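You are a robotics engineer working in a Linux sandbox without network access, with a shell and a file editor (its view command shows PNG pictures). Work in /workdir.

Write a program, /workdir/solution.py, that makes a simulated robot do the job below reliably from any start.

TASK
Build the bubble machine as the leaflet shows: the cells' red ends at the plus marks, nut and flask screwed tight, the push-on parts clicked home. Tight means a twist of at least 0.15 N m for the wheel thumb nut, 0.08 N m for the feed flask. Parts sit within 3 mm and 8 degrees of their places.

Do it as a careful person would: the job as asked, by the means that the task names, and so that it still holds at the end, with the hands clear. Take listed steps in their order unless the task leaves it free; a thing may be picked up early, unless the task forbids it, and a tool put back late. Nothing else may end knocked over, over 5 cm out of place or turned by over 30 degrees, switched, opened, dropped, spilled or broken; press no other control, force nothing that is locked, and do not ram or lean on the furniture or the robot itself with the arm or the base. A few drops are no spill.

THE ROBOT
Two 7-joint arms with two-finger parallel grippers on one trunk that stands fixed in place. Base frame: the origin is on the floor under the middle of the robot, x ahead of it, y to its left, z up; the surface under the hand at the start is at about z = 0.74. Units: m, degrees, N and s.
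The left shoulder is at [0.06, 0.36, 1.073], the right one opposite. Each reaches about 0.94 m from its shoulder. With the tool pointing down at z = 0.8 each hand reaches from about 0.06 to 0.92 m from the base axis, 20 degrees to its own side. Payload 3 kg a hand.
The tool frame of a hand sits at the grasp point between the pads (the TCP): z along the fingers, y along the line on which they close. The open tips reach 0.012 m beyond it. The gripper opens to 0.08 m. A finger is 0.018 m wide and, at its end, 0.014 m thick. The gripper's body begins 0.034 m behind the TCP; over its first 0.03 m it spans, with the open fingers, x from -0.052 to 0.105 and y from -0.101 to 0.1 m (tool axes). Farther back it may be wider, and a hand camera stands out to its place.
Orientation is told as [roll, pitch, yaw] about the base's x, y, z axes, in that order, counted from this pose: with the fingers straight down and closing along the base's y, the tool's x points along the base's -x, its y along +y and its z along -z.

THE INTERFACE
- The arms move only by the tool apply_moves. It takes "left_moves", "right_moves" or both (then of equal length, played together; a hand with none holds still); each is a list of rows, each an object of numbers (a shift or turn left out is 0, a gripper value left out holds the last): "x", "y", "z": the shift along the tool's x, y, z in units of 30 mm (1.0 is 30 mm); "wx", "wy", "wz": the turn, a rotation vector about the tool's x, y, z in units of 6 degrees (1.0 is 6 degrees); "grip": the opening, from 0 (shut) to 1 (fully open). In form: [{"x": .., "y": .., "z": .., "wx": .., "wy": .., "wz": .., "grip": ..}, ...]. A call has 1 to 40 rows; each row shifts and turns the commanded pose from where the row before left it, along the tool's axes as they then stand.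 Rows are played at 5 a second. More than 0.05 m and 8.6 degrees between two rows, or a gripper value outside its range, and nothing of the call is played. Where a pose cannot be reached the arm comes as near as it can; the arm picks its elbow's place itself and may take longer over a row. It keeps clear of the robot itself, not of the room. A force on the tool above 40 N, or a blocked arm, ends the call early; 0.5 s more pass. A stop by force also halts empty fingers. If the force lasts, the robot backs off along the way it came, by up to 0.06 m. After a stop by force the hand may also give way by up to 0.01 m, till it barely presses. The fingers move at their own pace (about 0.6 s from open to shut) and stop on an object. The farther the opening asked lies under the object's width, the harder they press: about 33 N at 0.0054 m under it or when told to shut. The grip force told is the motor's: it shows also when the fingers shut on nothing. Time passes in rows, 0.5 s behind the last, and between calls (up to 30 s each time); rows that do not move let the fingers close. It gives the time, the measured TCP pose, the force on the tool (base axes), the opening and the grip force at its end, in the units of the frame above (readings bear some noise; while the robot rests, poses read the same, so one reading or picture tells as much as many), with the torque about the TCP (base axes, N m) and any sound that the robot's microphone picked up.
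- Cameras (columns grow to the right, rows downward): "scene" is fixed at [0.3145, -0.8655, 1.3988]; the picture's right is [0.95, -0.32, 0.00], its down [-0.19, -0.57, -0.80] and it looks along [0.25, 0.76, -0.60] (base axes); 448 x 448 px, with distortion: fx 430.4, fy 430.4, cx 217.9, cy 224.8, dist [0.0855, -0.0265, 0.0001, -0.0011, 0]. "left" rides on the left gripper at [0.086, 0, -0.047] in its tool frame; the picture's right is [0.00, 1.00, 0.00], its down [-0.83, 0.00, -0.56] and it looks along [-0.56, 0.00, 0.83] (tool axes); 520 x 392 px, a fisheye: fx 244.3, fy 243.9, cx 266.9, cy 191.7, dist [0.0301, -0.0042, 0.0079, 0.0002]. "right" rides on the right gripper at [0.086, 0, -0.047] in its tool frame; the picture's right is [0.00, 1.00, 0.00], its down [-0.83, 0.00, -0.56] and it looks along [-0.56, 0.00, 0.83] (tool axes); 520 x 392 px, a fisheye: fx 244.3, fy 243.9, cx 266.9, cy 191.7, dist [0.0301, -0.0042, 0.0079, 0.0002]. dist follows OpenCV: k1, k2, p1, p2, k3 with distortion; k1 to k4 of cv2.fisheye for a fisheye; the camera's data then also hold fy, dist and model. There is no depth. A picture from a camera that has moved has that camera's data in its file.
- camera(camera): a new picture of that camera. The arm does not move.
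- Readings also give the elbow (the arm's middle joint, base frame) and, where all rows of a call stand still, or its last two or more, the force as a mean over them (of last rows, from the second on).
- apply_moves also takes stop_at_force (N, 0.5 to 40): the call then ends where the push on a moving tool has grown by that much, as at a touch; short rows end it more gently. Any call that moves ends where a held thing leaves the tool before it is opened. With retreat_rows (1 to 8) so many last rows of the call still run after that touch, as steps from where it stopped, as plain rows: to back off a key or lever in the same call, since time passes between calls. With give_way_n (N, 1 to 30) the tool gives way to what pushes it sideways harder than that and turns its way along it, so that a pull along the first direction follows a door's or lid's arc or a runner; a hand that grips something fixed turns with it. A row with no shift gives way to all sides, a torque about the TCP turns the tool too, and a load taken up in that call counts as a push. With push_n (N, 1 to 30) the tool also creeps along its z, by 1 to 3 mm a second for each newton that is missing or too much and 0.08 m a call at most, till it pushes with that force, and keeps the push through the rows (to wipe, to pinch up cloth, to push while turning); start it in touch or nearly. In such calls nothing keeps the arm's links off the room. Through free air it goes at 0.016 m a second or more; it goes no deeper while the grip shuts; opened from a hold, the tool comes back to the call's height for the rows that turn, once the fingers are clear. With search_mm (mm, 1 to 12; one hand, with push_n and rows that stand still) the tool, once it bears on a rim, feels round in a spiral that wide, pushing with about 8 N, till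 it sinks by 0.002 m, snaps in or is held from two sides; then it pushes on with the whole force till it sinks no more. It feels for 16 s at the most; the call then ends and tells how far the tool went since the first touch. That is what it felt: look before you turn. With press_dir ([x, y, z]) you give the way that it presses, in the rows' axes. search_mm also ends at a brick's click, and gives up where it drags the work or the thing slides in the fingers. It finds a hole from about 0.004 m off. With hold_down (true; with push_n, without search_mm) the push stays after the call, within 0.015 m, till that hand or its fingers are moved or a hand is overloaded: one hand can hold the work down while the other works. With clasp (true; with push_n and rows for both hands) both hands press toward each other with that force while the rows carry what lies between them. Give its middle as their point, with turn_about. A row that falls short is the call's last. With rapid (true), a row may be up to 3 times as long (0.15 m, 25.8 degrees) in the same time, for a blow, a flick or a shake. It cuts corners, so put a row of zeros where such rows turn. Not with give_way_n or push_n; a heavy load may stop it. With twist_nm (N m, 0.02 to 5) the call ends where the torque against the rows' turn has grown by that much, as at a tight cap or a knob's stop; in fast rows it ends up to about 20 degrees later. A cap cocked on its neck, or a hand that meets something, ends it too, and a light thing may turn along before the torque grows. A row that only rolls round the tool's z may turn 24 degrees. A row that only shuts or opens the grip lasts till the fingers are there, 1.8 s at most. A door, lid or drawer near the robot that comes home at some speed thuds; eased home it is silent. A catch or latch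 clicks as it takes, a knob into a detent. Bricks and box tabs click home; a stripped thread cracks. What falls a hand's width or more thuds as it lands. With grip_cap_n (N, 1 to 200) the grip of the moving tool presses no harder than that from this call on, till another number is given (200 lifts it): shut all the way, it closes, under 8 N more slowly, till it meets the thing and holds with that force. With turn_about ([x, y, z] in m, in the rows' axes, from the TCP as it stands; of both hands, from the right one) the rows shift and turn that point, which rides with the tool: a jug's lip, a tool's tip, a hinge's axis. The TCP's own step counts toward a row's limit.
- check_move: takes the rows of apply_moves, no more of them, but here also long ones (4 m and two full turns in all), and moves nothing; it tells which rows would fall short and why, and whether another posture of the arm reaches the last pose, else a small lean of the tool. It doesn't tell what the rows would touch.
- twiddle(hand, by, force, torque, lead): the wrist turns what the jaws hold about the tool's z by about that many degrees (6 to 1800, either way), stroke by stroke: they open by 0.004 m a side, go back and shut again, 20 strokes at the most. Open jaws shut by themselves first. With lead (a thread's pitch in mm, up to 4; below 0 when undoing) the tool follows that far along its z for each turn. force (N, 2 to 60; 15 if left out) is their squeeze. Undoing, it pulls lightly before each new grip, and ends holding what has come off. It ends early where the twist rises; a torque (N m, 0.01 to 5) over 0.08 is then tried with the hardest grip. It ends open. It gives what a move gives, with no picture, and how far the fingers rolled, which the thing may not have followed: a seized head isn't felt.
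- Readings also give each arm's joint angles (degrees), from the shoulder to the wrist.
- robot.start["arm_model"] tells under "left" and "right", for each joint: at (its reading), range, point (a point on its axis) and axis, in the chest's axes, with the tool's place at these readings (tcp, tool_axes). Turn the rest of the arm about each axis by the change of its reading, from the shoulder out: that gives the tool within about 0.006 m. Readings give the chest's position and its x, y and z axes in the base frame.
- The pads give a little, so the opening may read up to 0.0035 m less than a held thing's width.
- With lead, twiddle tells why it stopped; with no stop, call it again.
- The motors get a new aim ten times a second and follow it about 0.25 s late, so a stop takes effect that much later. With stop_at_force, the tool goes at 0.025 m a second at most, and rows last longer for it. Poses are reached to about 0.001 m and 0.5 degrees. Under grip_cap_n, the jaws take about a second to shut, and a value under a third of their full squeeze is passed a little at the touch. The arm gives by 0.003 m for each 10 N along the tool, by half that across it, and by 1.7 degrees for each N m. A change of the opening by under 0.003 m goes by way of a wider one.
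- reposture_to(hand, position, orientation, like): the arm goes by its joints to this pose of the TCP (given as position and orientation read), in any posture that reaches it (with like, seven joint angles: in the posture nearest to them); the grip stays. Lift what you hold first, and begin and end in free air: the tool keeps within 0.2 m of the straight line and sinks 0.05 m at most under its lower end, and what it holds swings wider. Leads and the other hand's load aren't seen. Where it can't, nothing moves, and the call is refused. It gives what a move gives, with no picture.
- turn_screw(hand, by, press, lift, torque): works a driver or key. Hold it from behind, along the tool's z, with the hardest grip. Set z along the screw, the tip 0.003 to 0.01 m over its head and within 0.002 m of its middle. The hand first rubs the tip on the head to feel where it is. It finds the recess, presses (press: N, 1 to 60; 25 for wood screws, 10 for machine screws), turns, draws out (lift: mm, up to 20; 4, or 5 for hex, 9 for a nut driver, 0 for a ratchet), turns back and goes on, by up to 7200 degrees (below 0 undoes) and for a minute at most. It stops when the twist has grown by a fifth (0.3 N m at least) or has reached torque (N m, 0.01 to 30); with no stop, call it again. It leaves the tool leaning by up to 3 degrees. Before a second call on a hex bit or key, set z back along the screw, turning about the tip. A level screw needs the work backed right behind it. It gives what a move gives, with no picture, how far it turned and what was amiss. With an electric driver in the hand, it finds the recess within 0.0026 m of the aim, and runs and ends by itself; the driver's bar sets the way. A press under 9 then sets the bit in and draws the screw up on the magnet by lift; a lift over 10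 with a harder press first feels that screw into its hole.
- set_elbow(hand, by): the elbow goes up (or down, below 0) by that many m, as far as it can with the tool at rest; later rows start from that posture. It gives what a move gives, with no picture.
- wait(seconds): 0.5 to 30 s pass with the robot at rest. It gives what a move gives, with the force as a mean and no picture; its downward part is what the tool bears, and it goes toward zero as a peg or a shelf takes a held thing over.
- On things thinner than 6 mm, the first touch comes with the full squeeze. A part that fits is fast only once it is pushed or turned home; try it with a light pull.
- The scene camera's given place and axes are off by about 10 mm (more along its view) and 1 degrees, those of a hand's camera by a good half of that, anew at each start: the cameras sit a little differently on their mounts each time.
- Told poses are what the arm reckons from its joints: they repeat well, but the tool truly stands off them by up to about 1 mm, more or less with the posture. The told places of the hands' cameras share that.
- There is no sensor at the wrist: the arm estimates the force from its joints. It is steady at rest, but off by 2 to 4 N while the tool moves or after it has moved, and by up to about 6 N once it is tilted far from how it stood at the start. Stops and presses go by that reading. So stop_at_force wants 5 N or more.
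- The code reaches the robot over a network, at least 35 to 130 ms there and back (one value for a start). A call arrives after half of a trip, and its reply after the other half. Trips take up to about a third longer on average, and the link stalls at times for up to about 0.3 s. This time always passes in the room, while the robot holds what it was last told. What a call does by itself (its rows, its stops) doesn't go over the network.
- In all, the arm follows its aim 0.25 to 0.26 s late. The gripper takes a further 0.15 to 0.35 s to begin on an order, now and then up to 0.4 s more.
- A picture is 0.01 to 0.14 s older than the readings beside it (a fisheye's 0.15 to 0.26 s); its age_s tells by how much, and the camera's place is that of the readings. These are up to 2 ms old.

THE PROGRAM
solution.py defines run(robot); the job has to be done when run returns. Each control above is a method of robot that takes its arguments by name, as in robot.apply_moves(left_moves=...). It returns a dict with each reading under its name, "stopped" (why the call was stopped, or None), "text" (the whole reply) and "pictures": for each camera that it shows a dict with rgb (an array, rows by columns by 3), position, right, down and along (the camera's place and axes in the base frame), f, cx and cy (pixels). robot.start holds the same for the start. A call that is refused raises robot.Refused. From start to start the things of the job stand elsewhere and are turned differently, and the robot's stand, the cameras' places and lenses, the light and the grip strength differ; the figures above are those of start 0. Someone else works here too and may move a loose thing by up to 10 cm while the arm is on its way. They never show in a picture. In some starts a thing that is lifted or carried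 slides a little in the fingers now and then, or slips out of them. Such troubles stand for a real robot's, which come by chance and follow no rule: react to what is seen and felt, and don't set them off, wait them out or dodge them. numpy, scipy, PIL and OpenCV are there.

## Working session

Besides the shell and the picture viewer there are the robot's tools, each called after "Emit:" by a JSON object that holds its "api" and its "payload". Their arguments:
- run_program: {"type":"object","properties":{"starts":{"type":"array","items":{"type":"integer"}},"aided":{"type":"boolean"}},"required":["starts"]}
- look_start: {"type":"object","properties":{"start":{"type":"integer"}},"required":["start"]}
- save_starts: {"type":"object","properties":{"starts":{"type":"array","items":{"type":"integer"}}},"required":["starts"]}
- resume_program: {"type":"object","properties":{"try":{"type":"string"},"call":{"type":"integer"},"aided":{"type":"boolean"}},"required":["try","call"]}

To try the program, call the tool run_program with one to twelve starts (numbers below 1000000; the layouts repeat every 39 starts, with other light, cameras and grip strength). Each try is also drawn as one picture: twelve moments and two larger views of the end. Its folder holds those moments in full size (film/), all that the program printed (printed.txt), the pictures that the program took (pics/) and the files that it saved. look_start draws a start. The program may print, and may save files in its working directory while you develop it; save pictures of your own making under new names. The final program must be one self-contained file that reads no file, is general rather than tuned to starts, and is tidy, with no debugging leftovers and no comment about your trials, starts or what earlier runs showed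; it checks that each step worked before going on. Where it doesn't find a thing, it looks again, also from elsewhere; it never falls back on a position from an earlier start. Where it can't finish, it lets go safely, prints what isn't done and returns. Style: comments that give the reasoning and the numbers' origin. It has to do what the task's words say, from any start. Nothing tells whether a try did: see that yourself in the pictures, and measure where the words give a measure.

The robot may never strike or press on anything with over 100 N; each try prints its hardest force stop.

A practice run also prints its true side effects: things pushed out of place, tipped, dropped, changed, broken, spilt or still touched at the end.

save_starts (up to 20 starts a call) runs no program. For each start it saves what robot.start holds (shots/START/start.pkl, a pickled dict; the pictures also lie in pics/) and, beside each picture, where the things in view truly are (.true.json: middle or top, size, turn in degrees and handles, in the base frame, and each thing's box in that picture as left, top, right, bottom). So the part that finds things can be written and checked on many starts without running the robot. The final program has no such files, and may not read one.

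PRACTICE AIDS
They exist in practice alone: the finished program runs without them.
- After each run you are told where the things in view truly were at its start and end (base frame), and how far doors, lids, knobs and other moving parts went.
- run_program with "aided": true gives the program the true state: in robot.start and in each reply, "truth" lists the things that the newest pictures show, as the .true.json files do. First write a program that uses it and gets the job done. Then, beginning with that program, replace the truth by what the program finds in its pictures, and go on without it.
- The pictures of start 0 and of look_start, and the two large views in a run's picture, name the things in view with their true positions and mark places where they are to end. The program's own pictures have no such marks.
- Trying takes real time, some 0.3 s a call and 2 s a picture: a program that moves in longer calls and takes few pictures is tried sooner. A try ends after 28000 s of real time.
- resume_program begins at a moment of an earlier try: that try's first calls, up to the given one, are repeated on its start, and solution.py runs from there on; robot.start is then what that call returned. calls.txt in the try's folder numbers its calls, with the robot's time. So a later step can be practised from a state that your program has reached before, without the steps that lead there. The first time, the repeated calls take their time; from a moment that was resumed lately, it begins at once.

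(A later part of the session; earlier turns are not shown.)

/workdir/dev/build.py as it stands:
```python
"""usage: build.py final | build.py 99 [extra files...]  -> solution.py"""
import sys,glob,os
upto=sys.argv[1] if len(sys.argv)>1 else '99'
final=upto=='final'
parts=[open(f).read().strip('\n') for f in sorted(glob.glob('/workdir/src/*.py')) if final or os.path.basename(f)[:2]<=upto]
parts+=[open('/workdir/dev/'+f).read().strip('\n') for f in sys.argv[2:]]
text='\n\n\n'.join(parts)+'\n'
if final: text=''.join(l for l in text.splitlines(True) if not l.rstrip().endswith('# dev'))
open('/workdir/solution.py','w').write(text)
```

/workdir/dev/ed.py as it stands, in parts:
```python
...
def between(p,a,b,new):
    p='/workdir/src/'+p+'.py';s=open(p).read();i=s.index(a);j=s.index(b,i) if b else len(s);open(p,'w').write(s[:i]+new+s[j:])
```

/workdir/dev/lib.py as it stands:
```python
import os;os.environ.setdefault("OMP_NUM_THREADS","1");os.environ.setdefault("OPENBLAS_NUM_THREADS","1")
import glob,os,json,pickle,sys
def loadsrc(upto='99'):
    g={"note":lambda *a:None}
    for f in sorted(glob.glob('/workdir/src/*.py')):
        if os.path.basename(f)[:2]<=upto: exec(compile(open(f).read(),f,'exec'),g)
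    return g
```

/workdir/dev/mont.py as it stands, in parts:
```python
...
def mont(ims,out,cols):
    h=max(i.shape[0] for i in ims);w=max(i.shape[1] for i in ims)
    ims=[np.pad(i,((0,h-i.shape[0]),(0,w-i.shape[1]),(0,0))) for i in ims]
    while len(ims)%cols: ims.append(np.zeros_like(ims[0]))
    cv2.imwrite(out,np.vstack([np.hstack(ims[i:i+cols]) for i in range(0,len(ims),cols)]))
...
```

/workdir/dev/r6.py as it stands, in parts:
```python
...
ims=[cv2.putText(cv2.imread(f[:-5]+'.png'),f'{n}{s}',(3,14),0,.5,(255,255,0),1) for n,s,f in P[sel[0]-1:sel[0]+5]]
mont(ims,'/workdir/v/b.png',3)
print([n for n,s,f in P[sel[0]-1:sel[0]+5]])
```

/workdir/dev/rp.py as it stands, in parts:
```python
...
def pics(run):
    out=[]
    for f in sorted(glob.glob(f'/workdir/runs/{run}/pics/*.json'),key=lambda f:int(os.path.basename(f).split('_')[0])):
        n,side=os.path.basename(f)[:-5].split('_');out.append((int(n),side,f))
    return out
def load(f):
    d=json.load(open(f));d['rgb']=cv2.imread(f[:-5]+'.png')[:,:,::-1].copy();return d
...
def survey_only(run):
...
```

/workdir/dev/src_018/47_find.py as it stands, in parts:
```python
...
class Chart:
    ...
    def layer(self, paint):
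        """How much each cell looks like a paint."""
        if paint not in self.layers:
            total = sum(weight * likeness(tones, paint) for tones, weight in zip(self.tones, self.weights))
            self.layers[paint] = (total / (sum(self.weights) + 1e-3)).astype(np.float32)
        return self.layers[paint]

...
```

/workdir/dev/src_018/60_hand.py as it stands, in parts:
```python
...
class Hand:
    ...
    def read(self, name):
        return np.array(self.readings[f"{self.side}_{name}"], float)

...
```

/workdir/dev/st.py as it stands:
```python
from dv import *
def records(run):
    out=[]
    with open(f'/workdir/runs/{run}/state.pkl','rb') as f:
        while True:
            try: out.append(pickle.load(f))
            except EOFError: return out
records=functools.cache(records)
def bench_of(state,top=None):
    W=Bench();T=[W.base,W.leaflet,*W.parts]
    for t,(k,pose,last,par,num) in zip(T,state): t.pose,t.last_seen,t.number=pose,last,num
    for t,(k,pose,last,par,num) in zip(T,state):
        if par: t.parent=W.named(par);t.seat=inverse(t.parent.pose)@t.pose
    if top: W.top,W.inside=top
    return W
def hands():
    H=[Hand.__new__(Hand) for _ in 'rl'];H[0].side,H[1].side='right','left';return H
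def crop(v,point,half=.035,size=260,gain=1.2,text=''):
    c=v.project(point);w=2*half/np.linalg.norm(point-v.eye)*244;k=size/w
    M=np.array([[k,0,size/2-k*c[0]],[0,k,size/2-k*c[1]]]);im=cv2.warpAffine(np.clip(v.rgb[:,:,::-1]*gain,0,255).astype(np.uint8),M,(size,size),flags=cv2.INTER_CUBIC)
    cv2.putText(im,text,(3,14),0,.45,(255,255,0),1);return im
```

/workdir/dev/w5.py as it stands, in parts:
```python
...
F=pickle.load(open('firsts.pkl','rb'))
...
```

```bash
cd /workdir; cat > /tmp/e2.py <<'EOF'
from ed import *
between('50_bench','''        top = cv2.morphologyEx((chart.layer("table")''','''        self.top, self.inside = chart''','''        # The blank border makes the chart's own edges count as the table's.
        top = np.pad(chart.layer("table") > 0.5, 21).astype(np.uint8)
        top = cv2.morphologyEx(top, cv2.MORPH_CLOSE, np.ones((21, 21)))
        inside = cv2.distanceTransform(top, cv2.DIST_L2, 3)[21:-21:3, 21:-21:3] * chart.STEP
''')
EOF
PYTHONPATH=/workdir/dev python /tmp/e2.py; grep -n "def chart_top" -A9 src/50_bench.py; cat dev/w5.py
```

```text
128:    def chart_top(self, views):
129-        """Notes where there is table to set things on: all that looks like it, with the things on it filled in."""
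130-        chart = Chart(views, 0)
131-        # The blank border makes the chart's own edges count as the table's.
132-        top = np.pad(chart.layer("table") > 0.5, 21).astype(np.uint8)
133-        top = cv2.morphologyEx(top, cv2.MORPH_CLOSE, np.ones((21, 21)))
134-        inside = cv2.distanceTransform(top, cv2.DIST_L2, 3)[21:-21:3, 21:-21:3] * chart.STEP
135-        self.top, self.inside = chart.points[::3, ::3][inside > 0.05], inside[inside > 0.05]
136-
137-    def measure(self, thing, views, poses, span, may_lean=False):
# whole-job planning without the robot: w5.py real|mix part nparts [count]
from st import *
import time,random
H=hands()
if not os.path.exists('firsts.pkl'):
    F={}
    for run in sorted(os.path.basename(r) for r in glob.glob('/workdir/runs/01[1-6]_*')):
        if os.path.exists(f'/workdir/runs/{run}/state.pkl'):
            R=[r for w,n,r in records(run) if w=='choose']
            if R and all(s[1] is not None for s in R[0]['state']): F[int(run.split('start')[1])%39]=(R[0]['state'],R[0]['top'])
            records.cache_clear()
    pickle.dump(F,open('firsts.pkl','wb'))
F=pickle.load(open('firsts.pkl','rb'))
def out(p): return min(np.linalg.norm((p-s)[:2]) for s in SHOULDERS.values())
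def mixed(seed):
    rng=random.Random(seed);keys=sorted(F)
    far=sorted(keys,key=lambda k:-F[k][0][0][1][0,3])
    a=rng.choice(far[:10] if seed%2 else keys);b=rng.choice(keys)
    W=bench_of(*F[a]);B=bench_of(*F[b]);d=W.base.pose[:3,3]-B.base.pose[:3,3];d[2]=0
    for p in W.parts: p.pose=None
    top=KDTree(W.top[:,:2])
    for p,q in zip(W.parts,B.parts):
        cloud=KDTree(W.cloud()[:,:2])
        for k in range(400):
            c=frame(q.middle);s=.01+k*.001
            pose=shifted(c@upright(0,0,0,rng.uniform(-180,180) if p.kind!='cover' else rng.uniform(-10,10))@inverse(c)@q.pose,d+(rng.gauss(0,s),rng.gauss(0,s),0))
            pose=raised(pose,TABLE_Z-carry(pose,p.shape.skin)[:,2].min())
            if p.kind=='cell': pose=resting('cell',ON_SIDE,*carry(pose,p.shape.middle)[:2],rng.uniform(-180,180))
            if p.kind=='flask': pose=upright(*pose[:2,3],TABLE_Z)
            m=carry(pose,p.shape.middle)
            if out(m)<.87 and top.query(m[:2])[0]<.012 and cloud.query(carry(pose,p.shape.skin)[:,:2])[0].min()>.015: break
        p.pose=pose
    return W,f'mix{seed}({a},{b})'
def job(W,name,verbose=False):
    f=Fitter.__new__(Fitter);f.hands,f.bench=H,W;tries=collections.Counter();log=[];t0=time.time();worst=45
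    while step:=W.open_step():
        kind,parent,seats=step;tries[kind,len(seats)]+=1
        e=f.choose_errand(*step,foresee=kind in('gearbox','hub') and tries[kind,1]<6) if tries[kind,len(seats)]<=12 else None
        if e is None:
            print('DEAD',name,kind,tries[kind,len(seats)],[((p.middle/MM).round(),(carry(inverse(W.base.pose),p.middle)/MM).round()[:2],round(out(p.middle),3)) for p in W.parts if p.kind==kind and p.loose],log,flush=True)
            pickle.dump((dev_state(W),(W.top,W.inside)),open(f'/tmp/dead_{name.split("(")[0]}.pkl','wb'));return
        worst=min(worst,e.take.room,e.leave.room)
        if verbose: print(e.part.kind,e.number,e.hand.side,round(e.take.cost,1),round(e.leave.cost,1),round(e.take.room,1),(e.part.middle/MM).round(),(e.end[:3,3]/MM).round())
        if e.number is None: e.part.pose=e.end@inverse(e.grasp.released)@e.grasp.rest;log.append(e.part.kind)
        else: e.part.parent,e.part.number=parent,e.number;W.place(e.part,e.end)
    print('ok',name,round(time.time()-t0),'room',round(worst,1),log,flush=True)
def dev_state(bench): return [(t.kind,t.pose,t.last_seen,None if t.parent is None else t.parent.kind,t.number) for t in (bench.base,bench.leaflet,*bench.parts)]
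if __name__=='__main__':
    part,n=int(sys.argv[2]),int(sys.argv[3])
    if sys.argv[1]=='real':
        if part==0: print(sorted(F),'max out',sorted(round(out(p.middle),3) for k in F for p in bench_of(*F[k]).parts if p.loose)[-12:],'base x',sorted(round(F[k][0][0][1][0,3],3) for k in F)[-10:])
        for k in sorted(F)[part::n]: job(bench_of(*F[k]),f'real{k}')
    else:
        for s in range(int(sys.argv[4]),int(sys.argv[5])):
            if (s//2)%n==part: job(*mixed(s))
```

```bash
cd /workdir/dev; python - <<'EOF'
s=open('w5.py').read()
s=s.replace("F=pickle.load(open('firsts.pkl','rb'))\n","""F=pickle.load(open('firsts.pkl','rb'))
for k,(st_,(top,ins)) in list(F.items()):
    for sg in (1,-1):
        if (sg*top[:,1]).max()>.72: ins=np.minimum(ins,.72-sg*top[:,1])
    F[k]=(st_,(top[ins>.05],ins[ins>.05]))
""")
open('w5.py','w').write(s)
EOF
cat > r7.py <<'EOF'
from rp import *
for run in sys.argv[1:]:
    S=survey_only(run);B=S.bench
    print(run,[h.lens.table_hue.round(2) for h in S.hands],'missing',[t.kind+('?' if t.last_seen is not None else '') for t in [B.base,B.leaflet,*B.parts] if t.pose is None],'y',B.top[:,1].min().round(2),B.top[:,1].max().round(2),'x',B.top[:,0].min().round(2),B.top[:,0].max().round(2),len(B.top),flush=True)
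EOF
(python r7.py 017_start137 019_start154 019_start152 019_start155 016_start99 > /tmp/oa 2>&1 &) ; python r7.py 017_start132 017_start145 019_start182 019_start179 017_start149; sleep 5; cat /tmp/oa
```

```text
017_start132 [array([-0.06, -0.26]), array([-0.03, -0.27])] missing [] y -0.64 0.64 x 0.48 1.08 2539
017_start145 [array([-0.06, -0.28]), array([-0.07, -0.28])] missing [] y -0.64 0.64 x 0.42 1.03 2605
019_start182 [array([-0.13, -0.18]), array([-0.13, -0.16])] missing [] y -0.69 0.6 x 0.58 1.18 2524
019_start179 [array([-0.1 , -0.24]), array([-0.09, -0.24])] missing ['flask?'] y -0.69 0.6 x 0.38 0.99 2583
017_start149 [array([-0.18, -0.13]), array([-0.17, -0.13])] missing [] y -0.69 0.5 x 0.43 1.03 2258
017_start137 [array([-0.1 , -0.15]), array([-0.17, -0.11])] missing ['motor'] y -0.69 0.5 x 0.27 0.88 2277
019_start154 [array([-0.18, -0.13]), array([-0.15, -0.15])] missing ['knob?'] y -0.69 0.6 x 0.52 1.14 2537
019_start152 [array([-0.16, -0.09]), array([-0.15, -0.11])] missing [] y -0.6 0.69 x 0.43 1.03 2578
019_start155 [array([-0.18, -0.09]), array([-0.15, -0.11])] missing ['motor?'] y -0.69 0.54 x 0.48 1.08 2407
016_start99 [array([-0.15, -0.13]), array([-0.14, -0.06])] missing [] y -0.69 0.5 x 0.43 1.03 2264
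```

```bash
cd /workdir/dev; grep -n "def loadsrc" -A10 lib.py; (python w5.py real 0 2 > /tmp/w0 2>&1 &); cat > r8.py <<'EOF'
from rp import *
P=[p for p in pics('017_start137') if p[1]!='scene']
ims=[cv2.putText(cv2.imread(f[:-5]+'.png'),f'{n}{s}',(3,14),0,.5,(255,255,0),1) for n,s,f in P[12:28]]
mont(ims,'/workdir/v/b.png',4)
EOF
python r8.py
```

```text
3:def loadsrc(upto='99'):
4-    g={"note":lambda *a:None}
5-    for f in sorted(glob.glob('/workdir/src/*.py')):
6-        if os.path.basename(f)[:2]<=upto: exec(compile(open(f).read(),f,'exec'),g)
7-    return g
```

View /workdir/v/b.png

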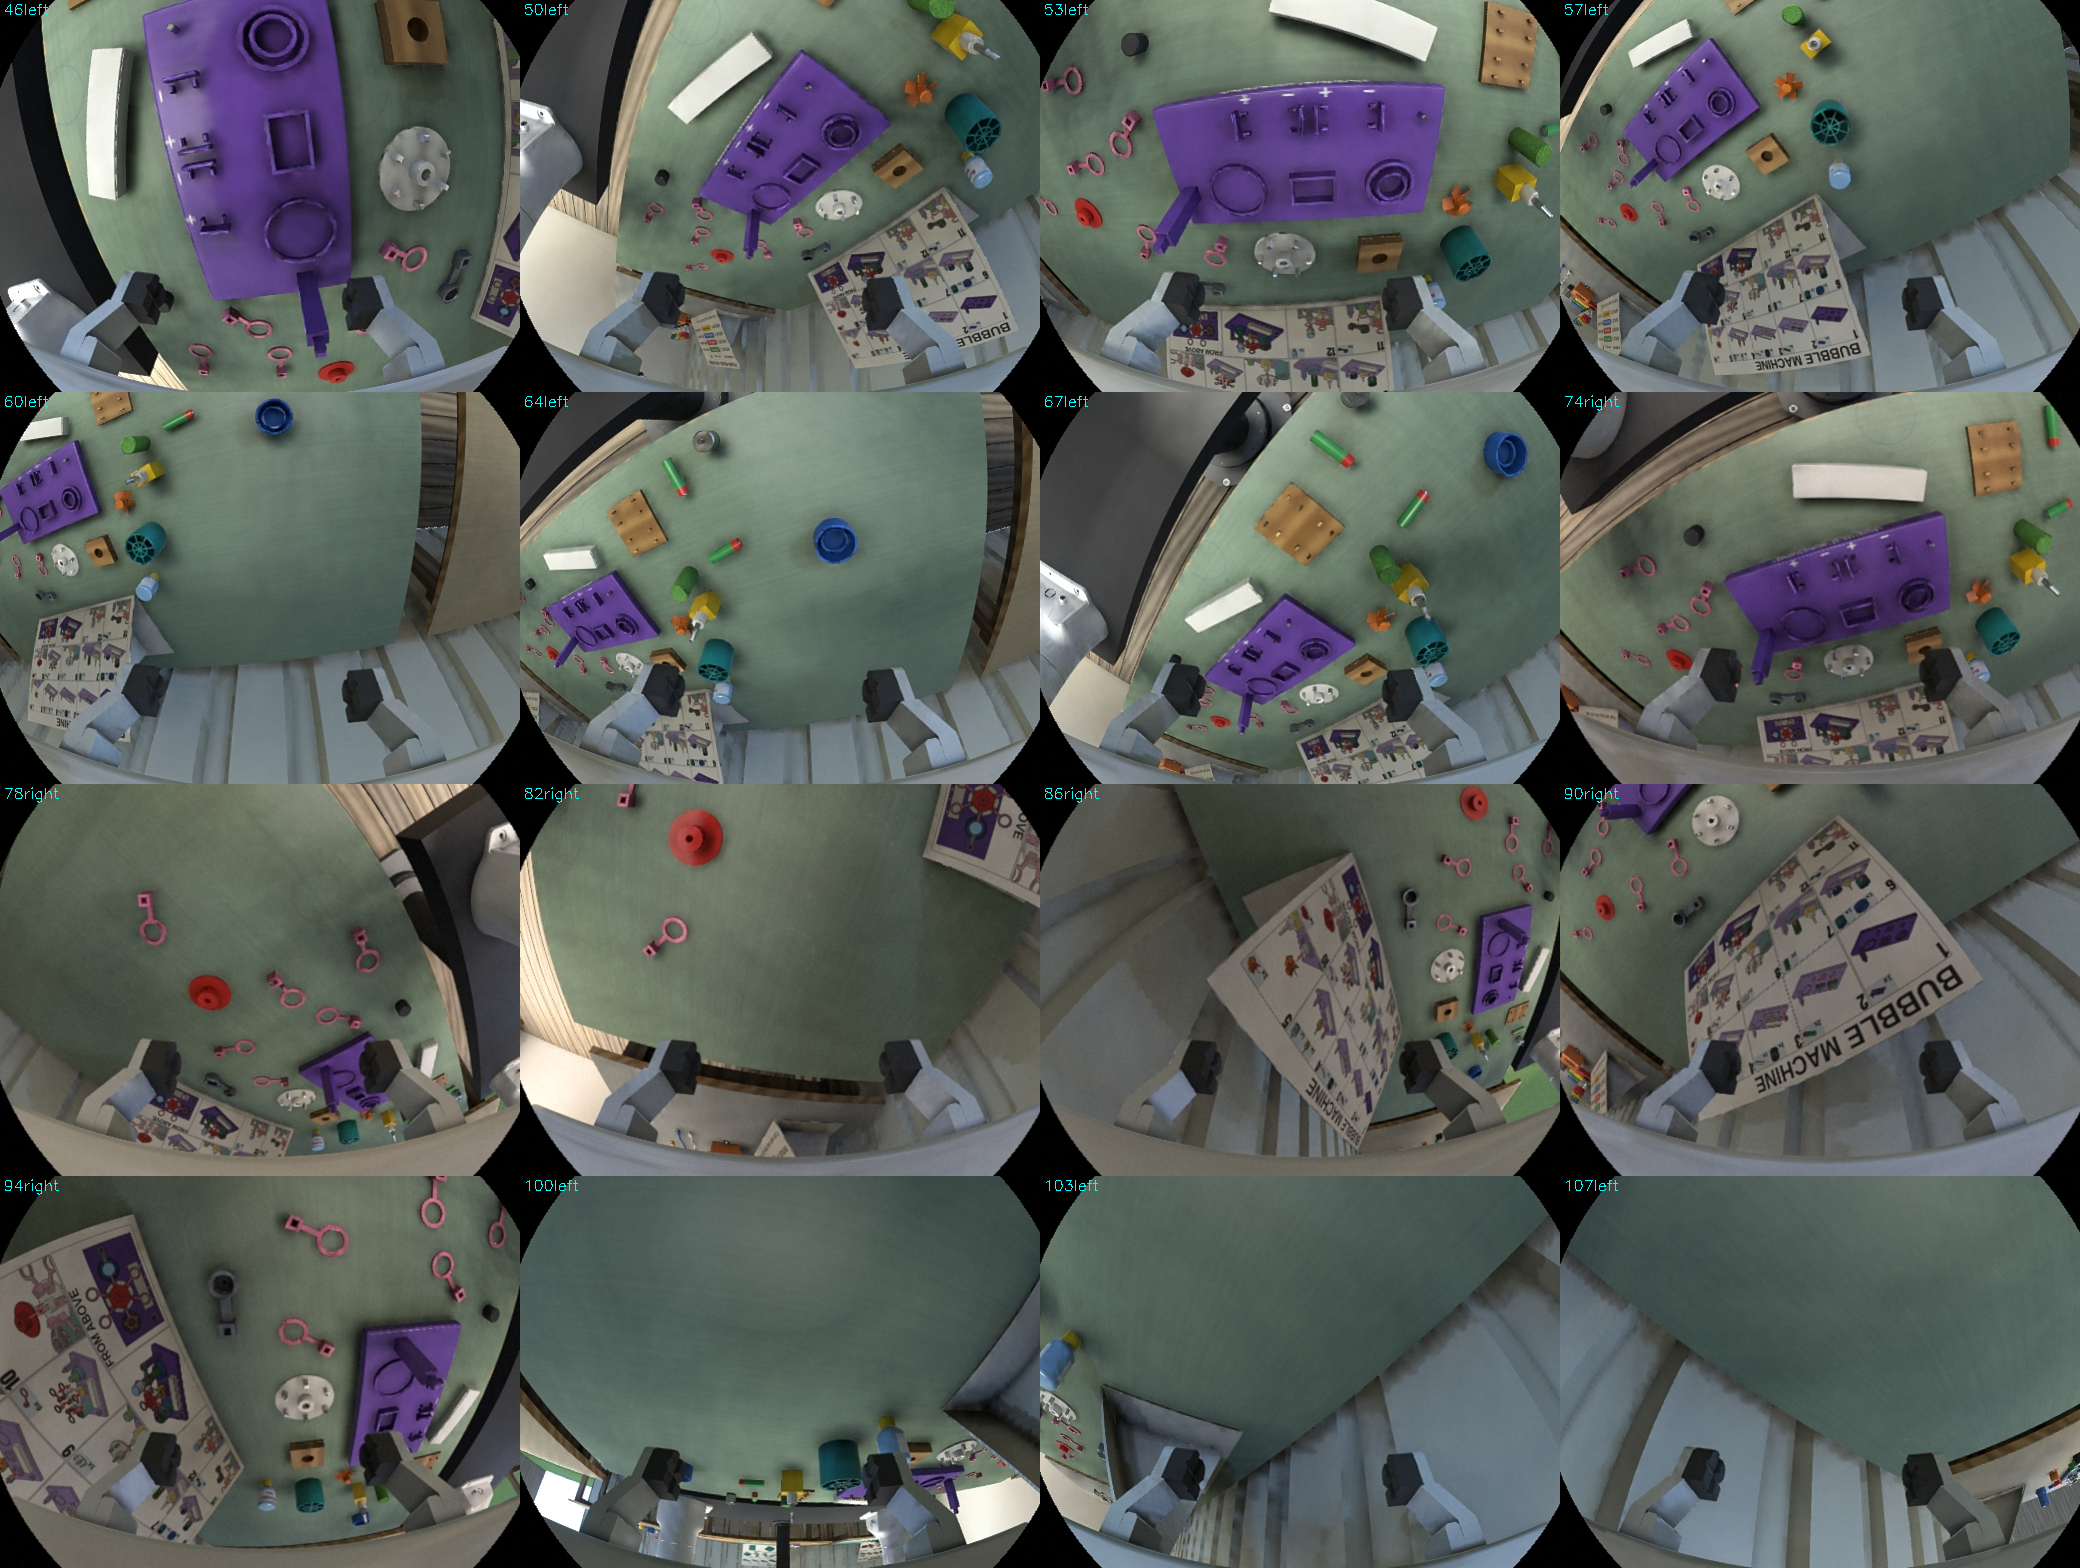

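```bash
cd /workdir/dev; timeout 560 python w5.py real 1 2 > /tmp/w1 2>&1; cat /tmp/w0 /tmp/w1 | cut -c1-170
```

```text
[0, 1, 2, 3, 4, 5, 6, 7, 8, 9, 10, 11, 12, 13, 14, 15, 16, 17, 18, 19, 20, 21, 22, 23, 24, 25, 26, 27, 28, 29, 30, 31, 32, 33, 34, 38] max out [np.float64(0.806), np.floa
ok real0 36 room 2.9 ['gearbox', 'wand', 'arm', 'wick']
ok real2 12 room 2.9 ['cell', 'flask']
ok real4 15 room 2.6 ['gearbox', 'flask', 'wand']
ok real6 10 room 2.6 ['wand', 'arm']
ok real8 15 room 2.6 ['cell', 'arm']
ok real10 10 room 2.9 ['wand']
ok real12 12 room 2.9 ['wand', 'arm']
ok real14 24 room 2.6 ['cell', 'cell', 'flask', 'wand', 'arm']
ok real16 11 room 2.9 ['flask', 'duct']
ok real18 13 room 2.6 ['wand', 'arm']
ok real20 28 room 2.9 ['cell', 'wand', 'wand', 'arm']
ok real22 36 room 2.6 ['cell', 'cell', 'flask', 'wand']
ok real24 40 room 2.9 ['cell', 'cell', 'wick', 'wand', 'wand']
ok real26 24 room 2.9 ['cell', 'gearbox', 'flask', 'wand', 'wand', 'arm', 'dish', 'wick']
ok real28 15 room 2.6 ['duct', 'wand']
ok real30 33 room 2.6 ['cell', 'cell', 'arm', 'fan', 'duct']
ok real32 25 room 2.5 ['dish', 'motor']
ok real34 21 room 2.6 ['wand', 'wand', 'arm']
ok real1 39 room 2.9 ['gearbox', 'wand', 'wand', 'arm', 'wick', 'wand']
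ok real3 16 room 2.9 ['cover', 'wand']
ok real5 18 room 2.9 ['flask', 'wand']
ok real7 15 room 2.9 ['flask', 'arm']
ok real9 14 room 1.4 ['cell']
ok real11 16 room 2.9 ['cell', 'flask', 'arm']
ok real13 15 room 2.6 ['cell', 'wand', 'flask']
ok real15 23 room 2.6 ['gearbox', 'flask', 'arm']
ok real17 22 room 2.9 ['cell', 'wand', 'arm']
ok real19 14 room 2.9 ['cell', 'wand', 'arm']
ok real21 45 room 2.9 ['cell', 'duct', 'cell', 'wand']
ok real23 39 room 2.9 ['cell', 'wick', 'flask', 'wand', 'wand', 'arm']
ok real25 18 room 2.6 ['wick', 'wand', 'arm']
ok real27 13 room 2.9 ['arm']
ok real29 19 room 2.9 ['cell', 'arm', 'wick', 'wand']
ok real31 22 room 2.6 ['cell', 'cell', 'wand']
ok real33 19 room 2.9 ['cell', 'wand', 'arm']
ok real38 32 room 2.6 ['cell', 'cell', 'wand', 'arm', 'motor', 'wick']
```

```bash
cd /workdir; python dev/build.py final; python dev/lint.py | grep -v shadows; awk 'length>120' solution.py | head; cp -r src dev/src_020; wc -l solution.py; diff <(cat dev/src_018/*) <(cat src/*) | head -90
```

```text
2473 lines
2472 solution.py
542a543
>         self.table_hue = None           # that of the table top, in this camera's colour cast
557a559,571
> def hues_of(logs):
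>     """The hues of log colours: red and blue over green."""
>     return logs[..., ::2] - logs[..., 1:2]
> 
> 
> def commonest_hue(logs, least, span):
>     """The commonest hue among log colours, from a least one up over a span. Under 14 of 255 there is no hue to tell."""
>     bounds = np.column_stack([least, np.add(least, span)])
>     counts, *bins = np.histogram2d(*hues_of(logs[logs[..., 1] > 3]).T, round(span / 0.01), bounds)
>     peak = np.unravel_index(cv2.GaussianBlur(counts, (0, 0), 1.5).argmax(), counts.shape)
>     return np.array([bins[0][peak[0]], bins[1][peak[1]]])
> 
> 
593a608,617
>     @property
>     def logs(self):
>         return np.log(cv2.GaussianBlur(self.rgb, (0, 0), 0.7) + 6)
> 
>     def gauge_cast(self):
>         """Notes the table top's hue for this camera: the commonest of all in the work area, whatever the cast."""
>         pixels = self.project(np.stack(np.meshgrid(np.arange(0.35, 0.8, 0.005), np.arange(-0.5, 0.5, 0.005), TABLE_Z),
>                                        axis=-1).reshape(-1, 3))
>         self.lens.table_hue = commonest_hue(self.sample(pixels[self.shows(pixels)], self.logs), (-0.8, -0.8), 1.6)
> 
597,602c621,624
<         logs = np.log(cv2.GaussianBlur(self.rgb, (0, 0), 0.7) + 6)
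<         red, blue = logs[..., 0] - logs[..., 1], logs[..., 2] - logs[..., 1]
<         # The table is the commonest pale green.
<         counts, *bounds = np.histogram2d(red.ravel(), blue.ravel(), 35, [[-0.35, 0], [-0.42, -0.07]])
<         peak = np.unravel_index(cv2.GaussianBlur(counts, (0, 0), 1.5).argmax(), counts.shape)
<         weight = np.exp(-((red - bounds[0][peak[0]]) ** 2 + (blue - bounds[1][peak[1]]) ** 2) / (2 * 0.04 ** 2))
---
>         # Lamps shift the table's hue a little from place to place. Grey things, 0.17 bluer, are left out.
>         logs = self.logs
>         table = commonest_hue(logs, self.lens.table_hue - 0.2, 0.32)
>         weight = np.exp(-((hues_of(logs) - table) ** 2).sum(axis=-1) / (2 * 0.04 ** 2))
1160,1161c1182,1185
<         top = cv2.morphologyEx((chart.layer("table") > 0.5).astype(np.uint8), cv2.MORPH_CLOSE, np.ones((21, 21)))
<         inside = cv2.distanceTransform(top, cv2.DIST_L2, 3)[::3, ::3] * chart.STEP
---
>         # The blank border makes the chart's own edges count as the table's.
>         top = np.pad(chart.layer("table") > 0.5, 21).astype(np.uint8)
>         top = cv2.morphologyEx(top, cv2.MORPH_CLOSE, np.ones((21, 21)))
>         inside = cv2.distanceTransform(top, cv2.DIST_L2, 3)[21:-21:3, 21:-21:3] * chart.STEP
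2022a2047,2048
>         for view in views:
>             view.gauge_cast()
```

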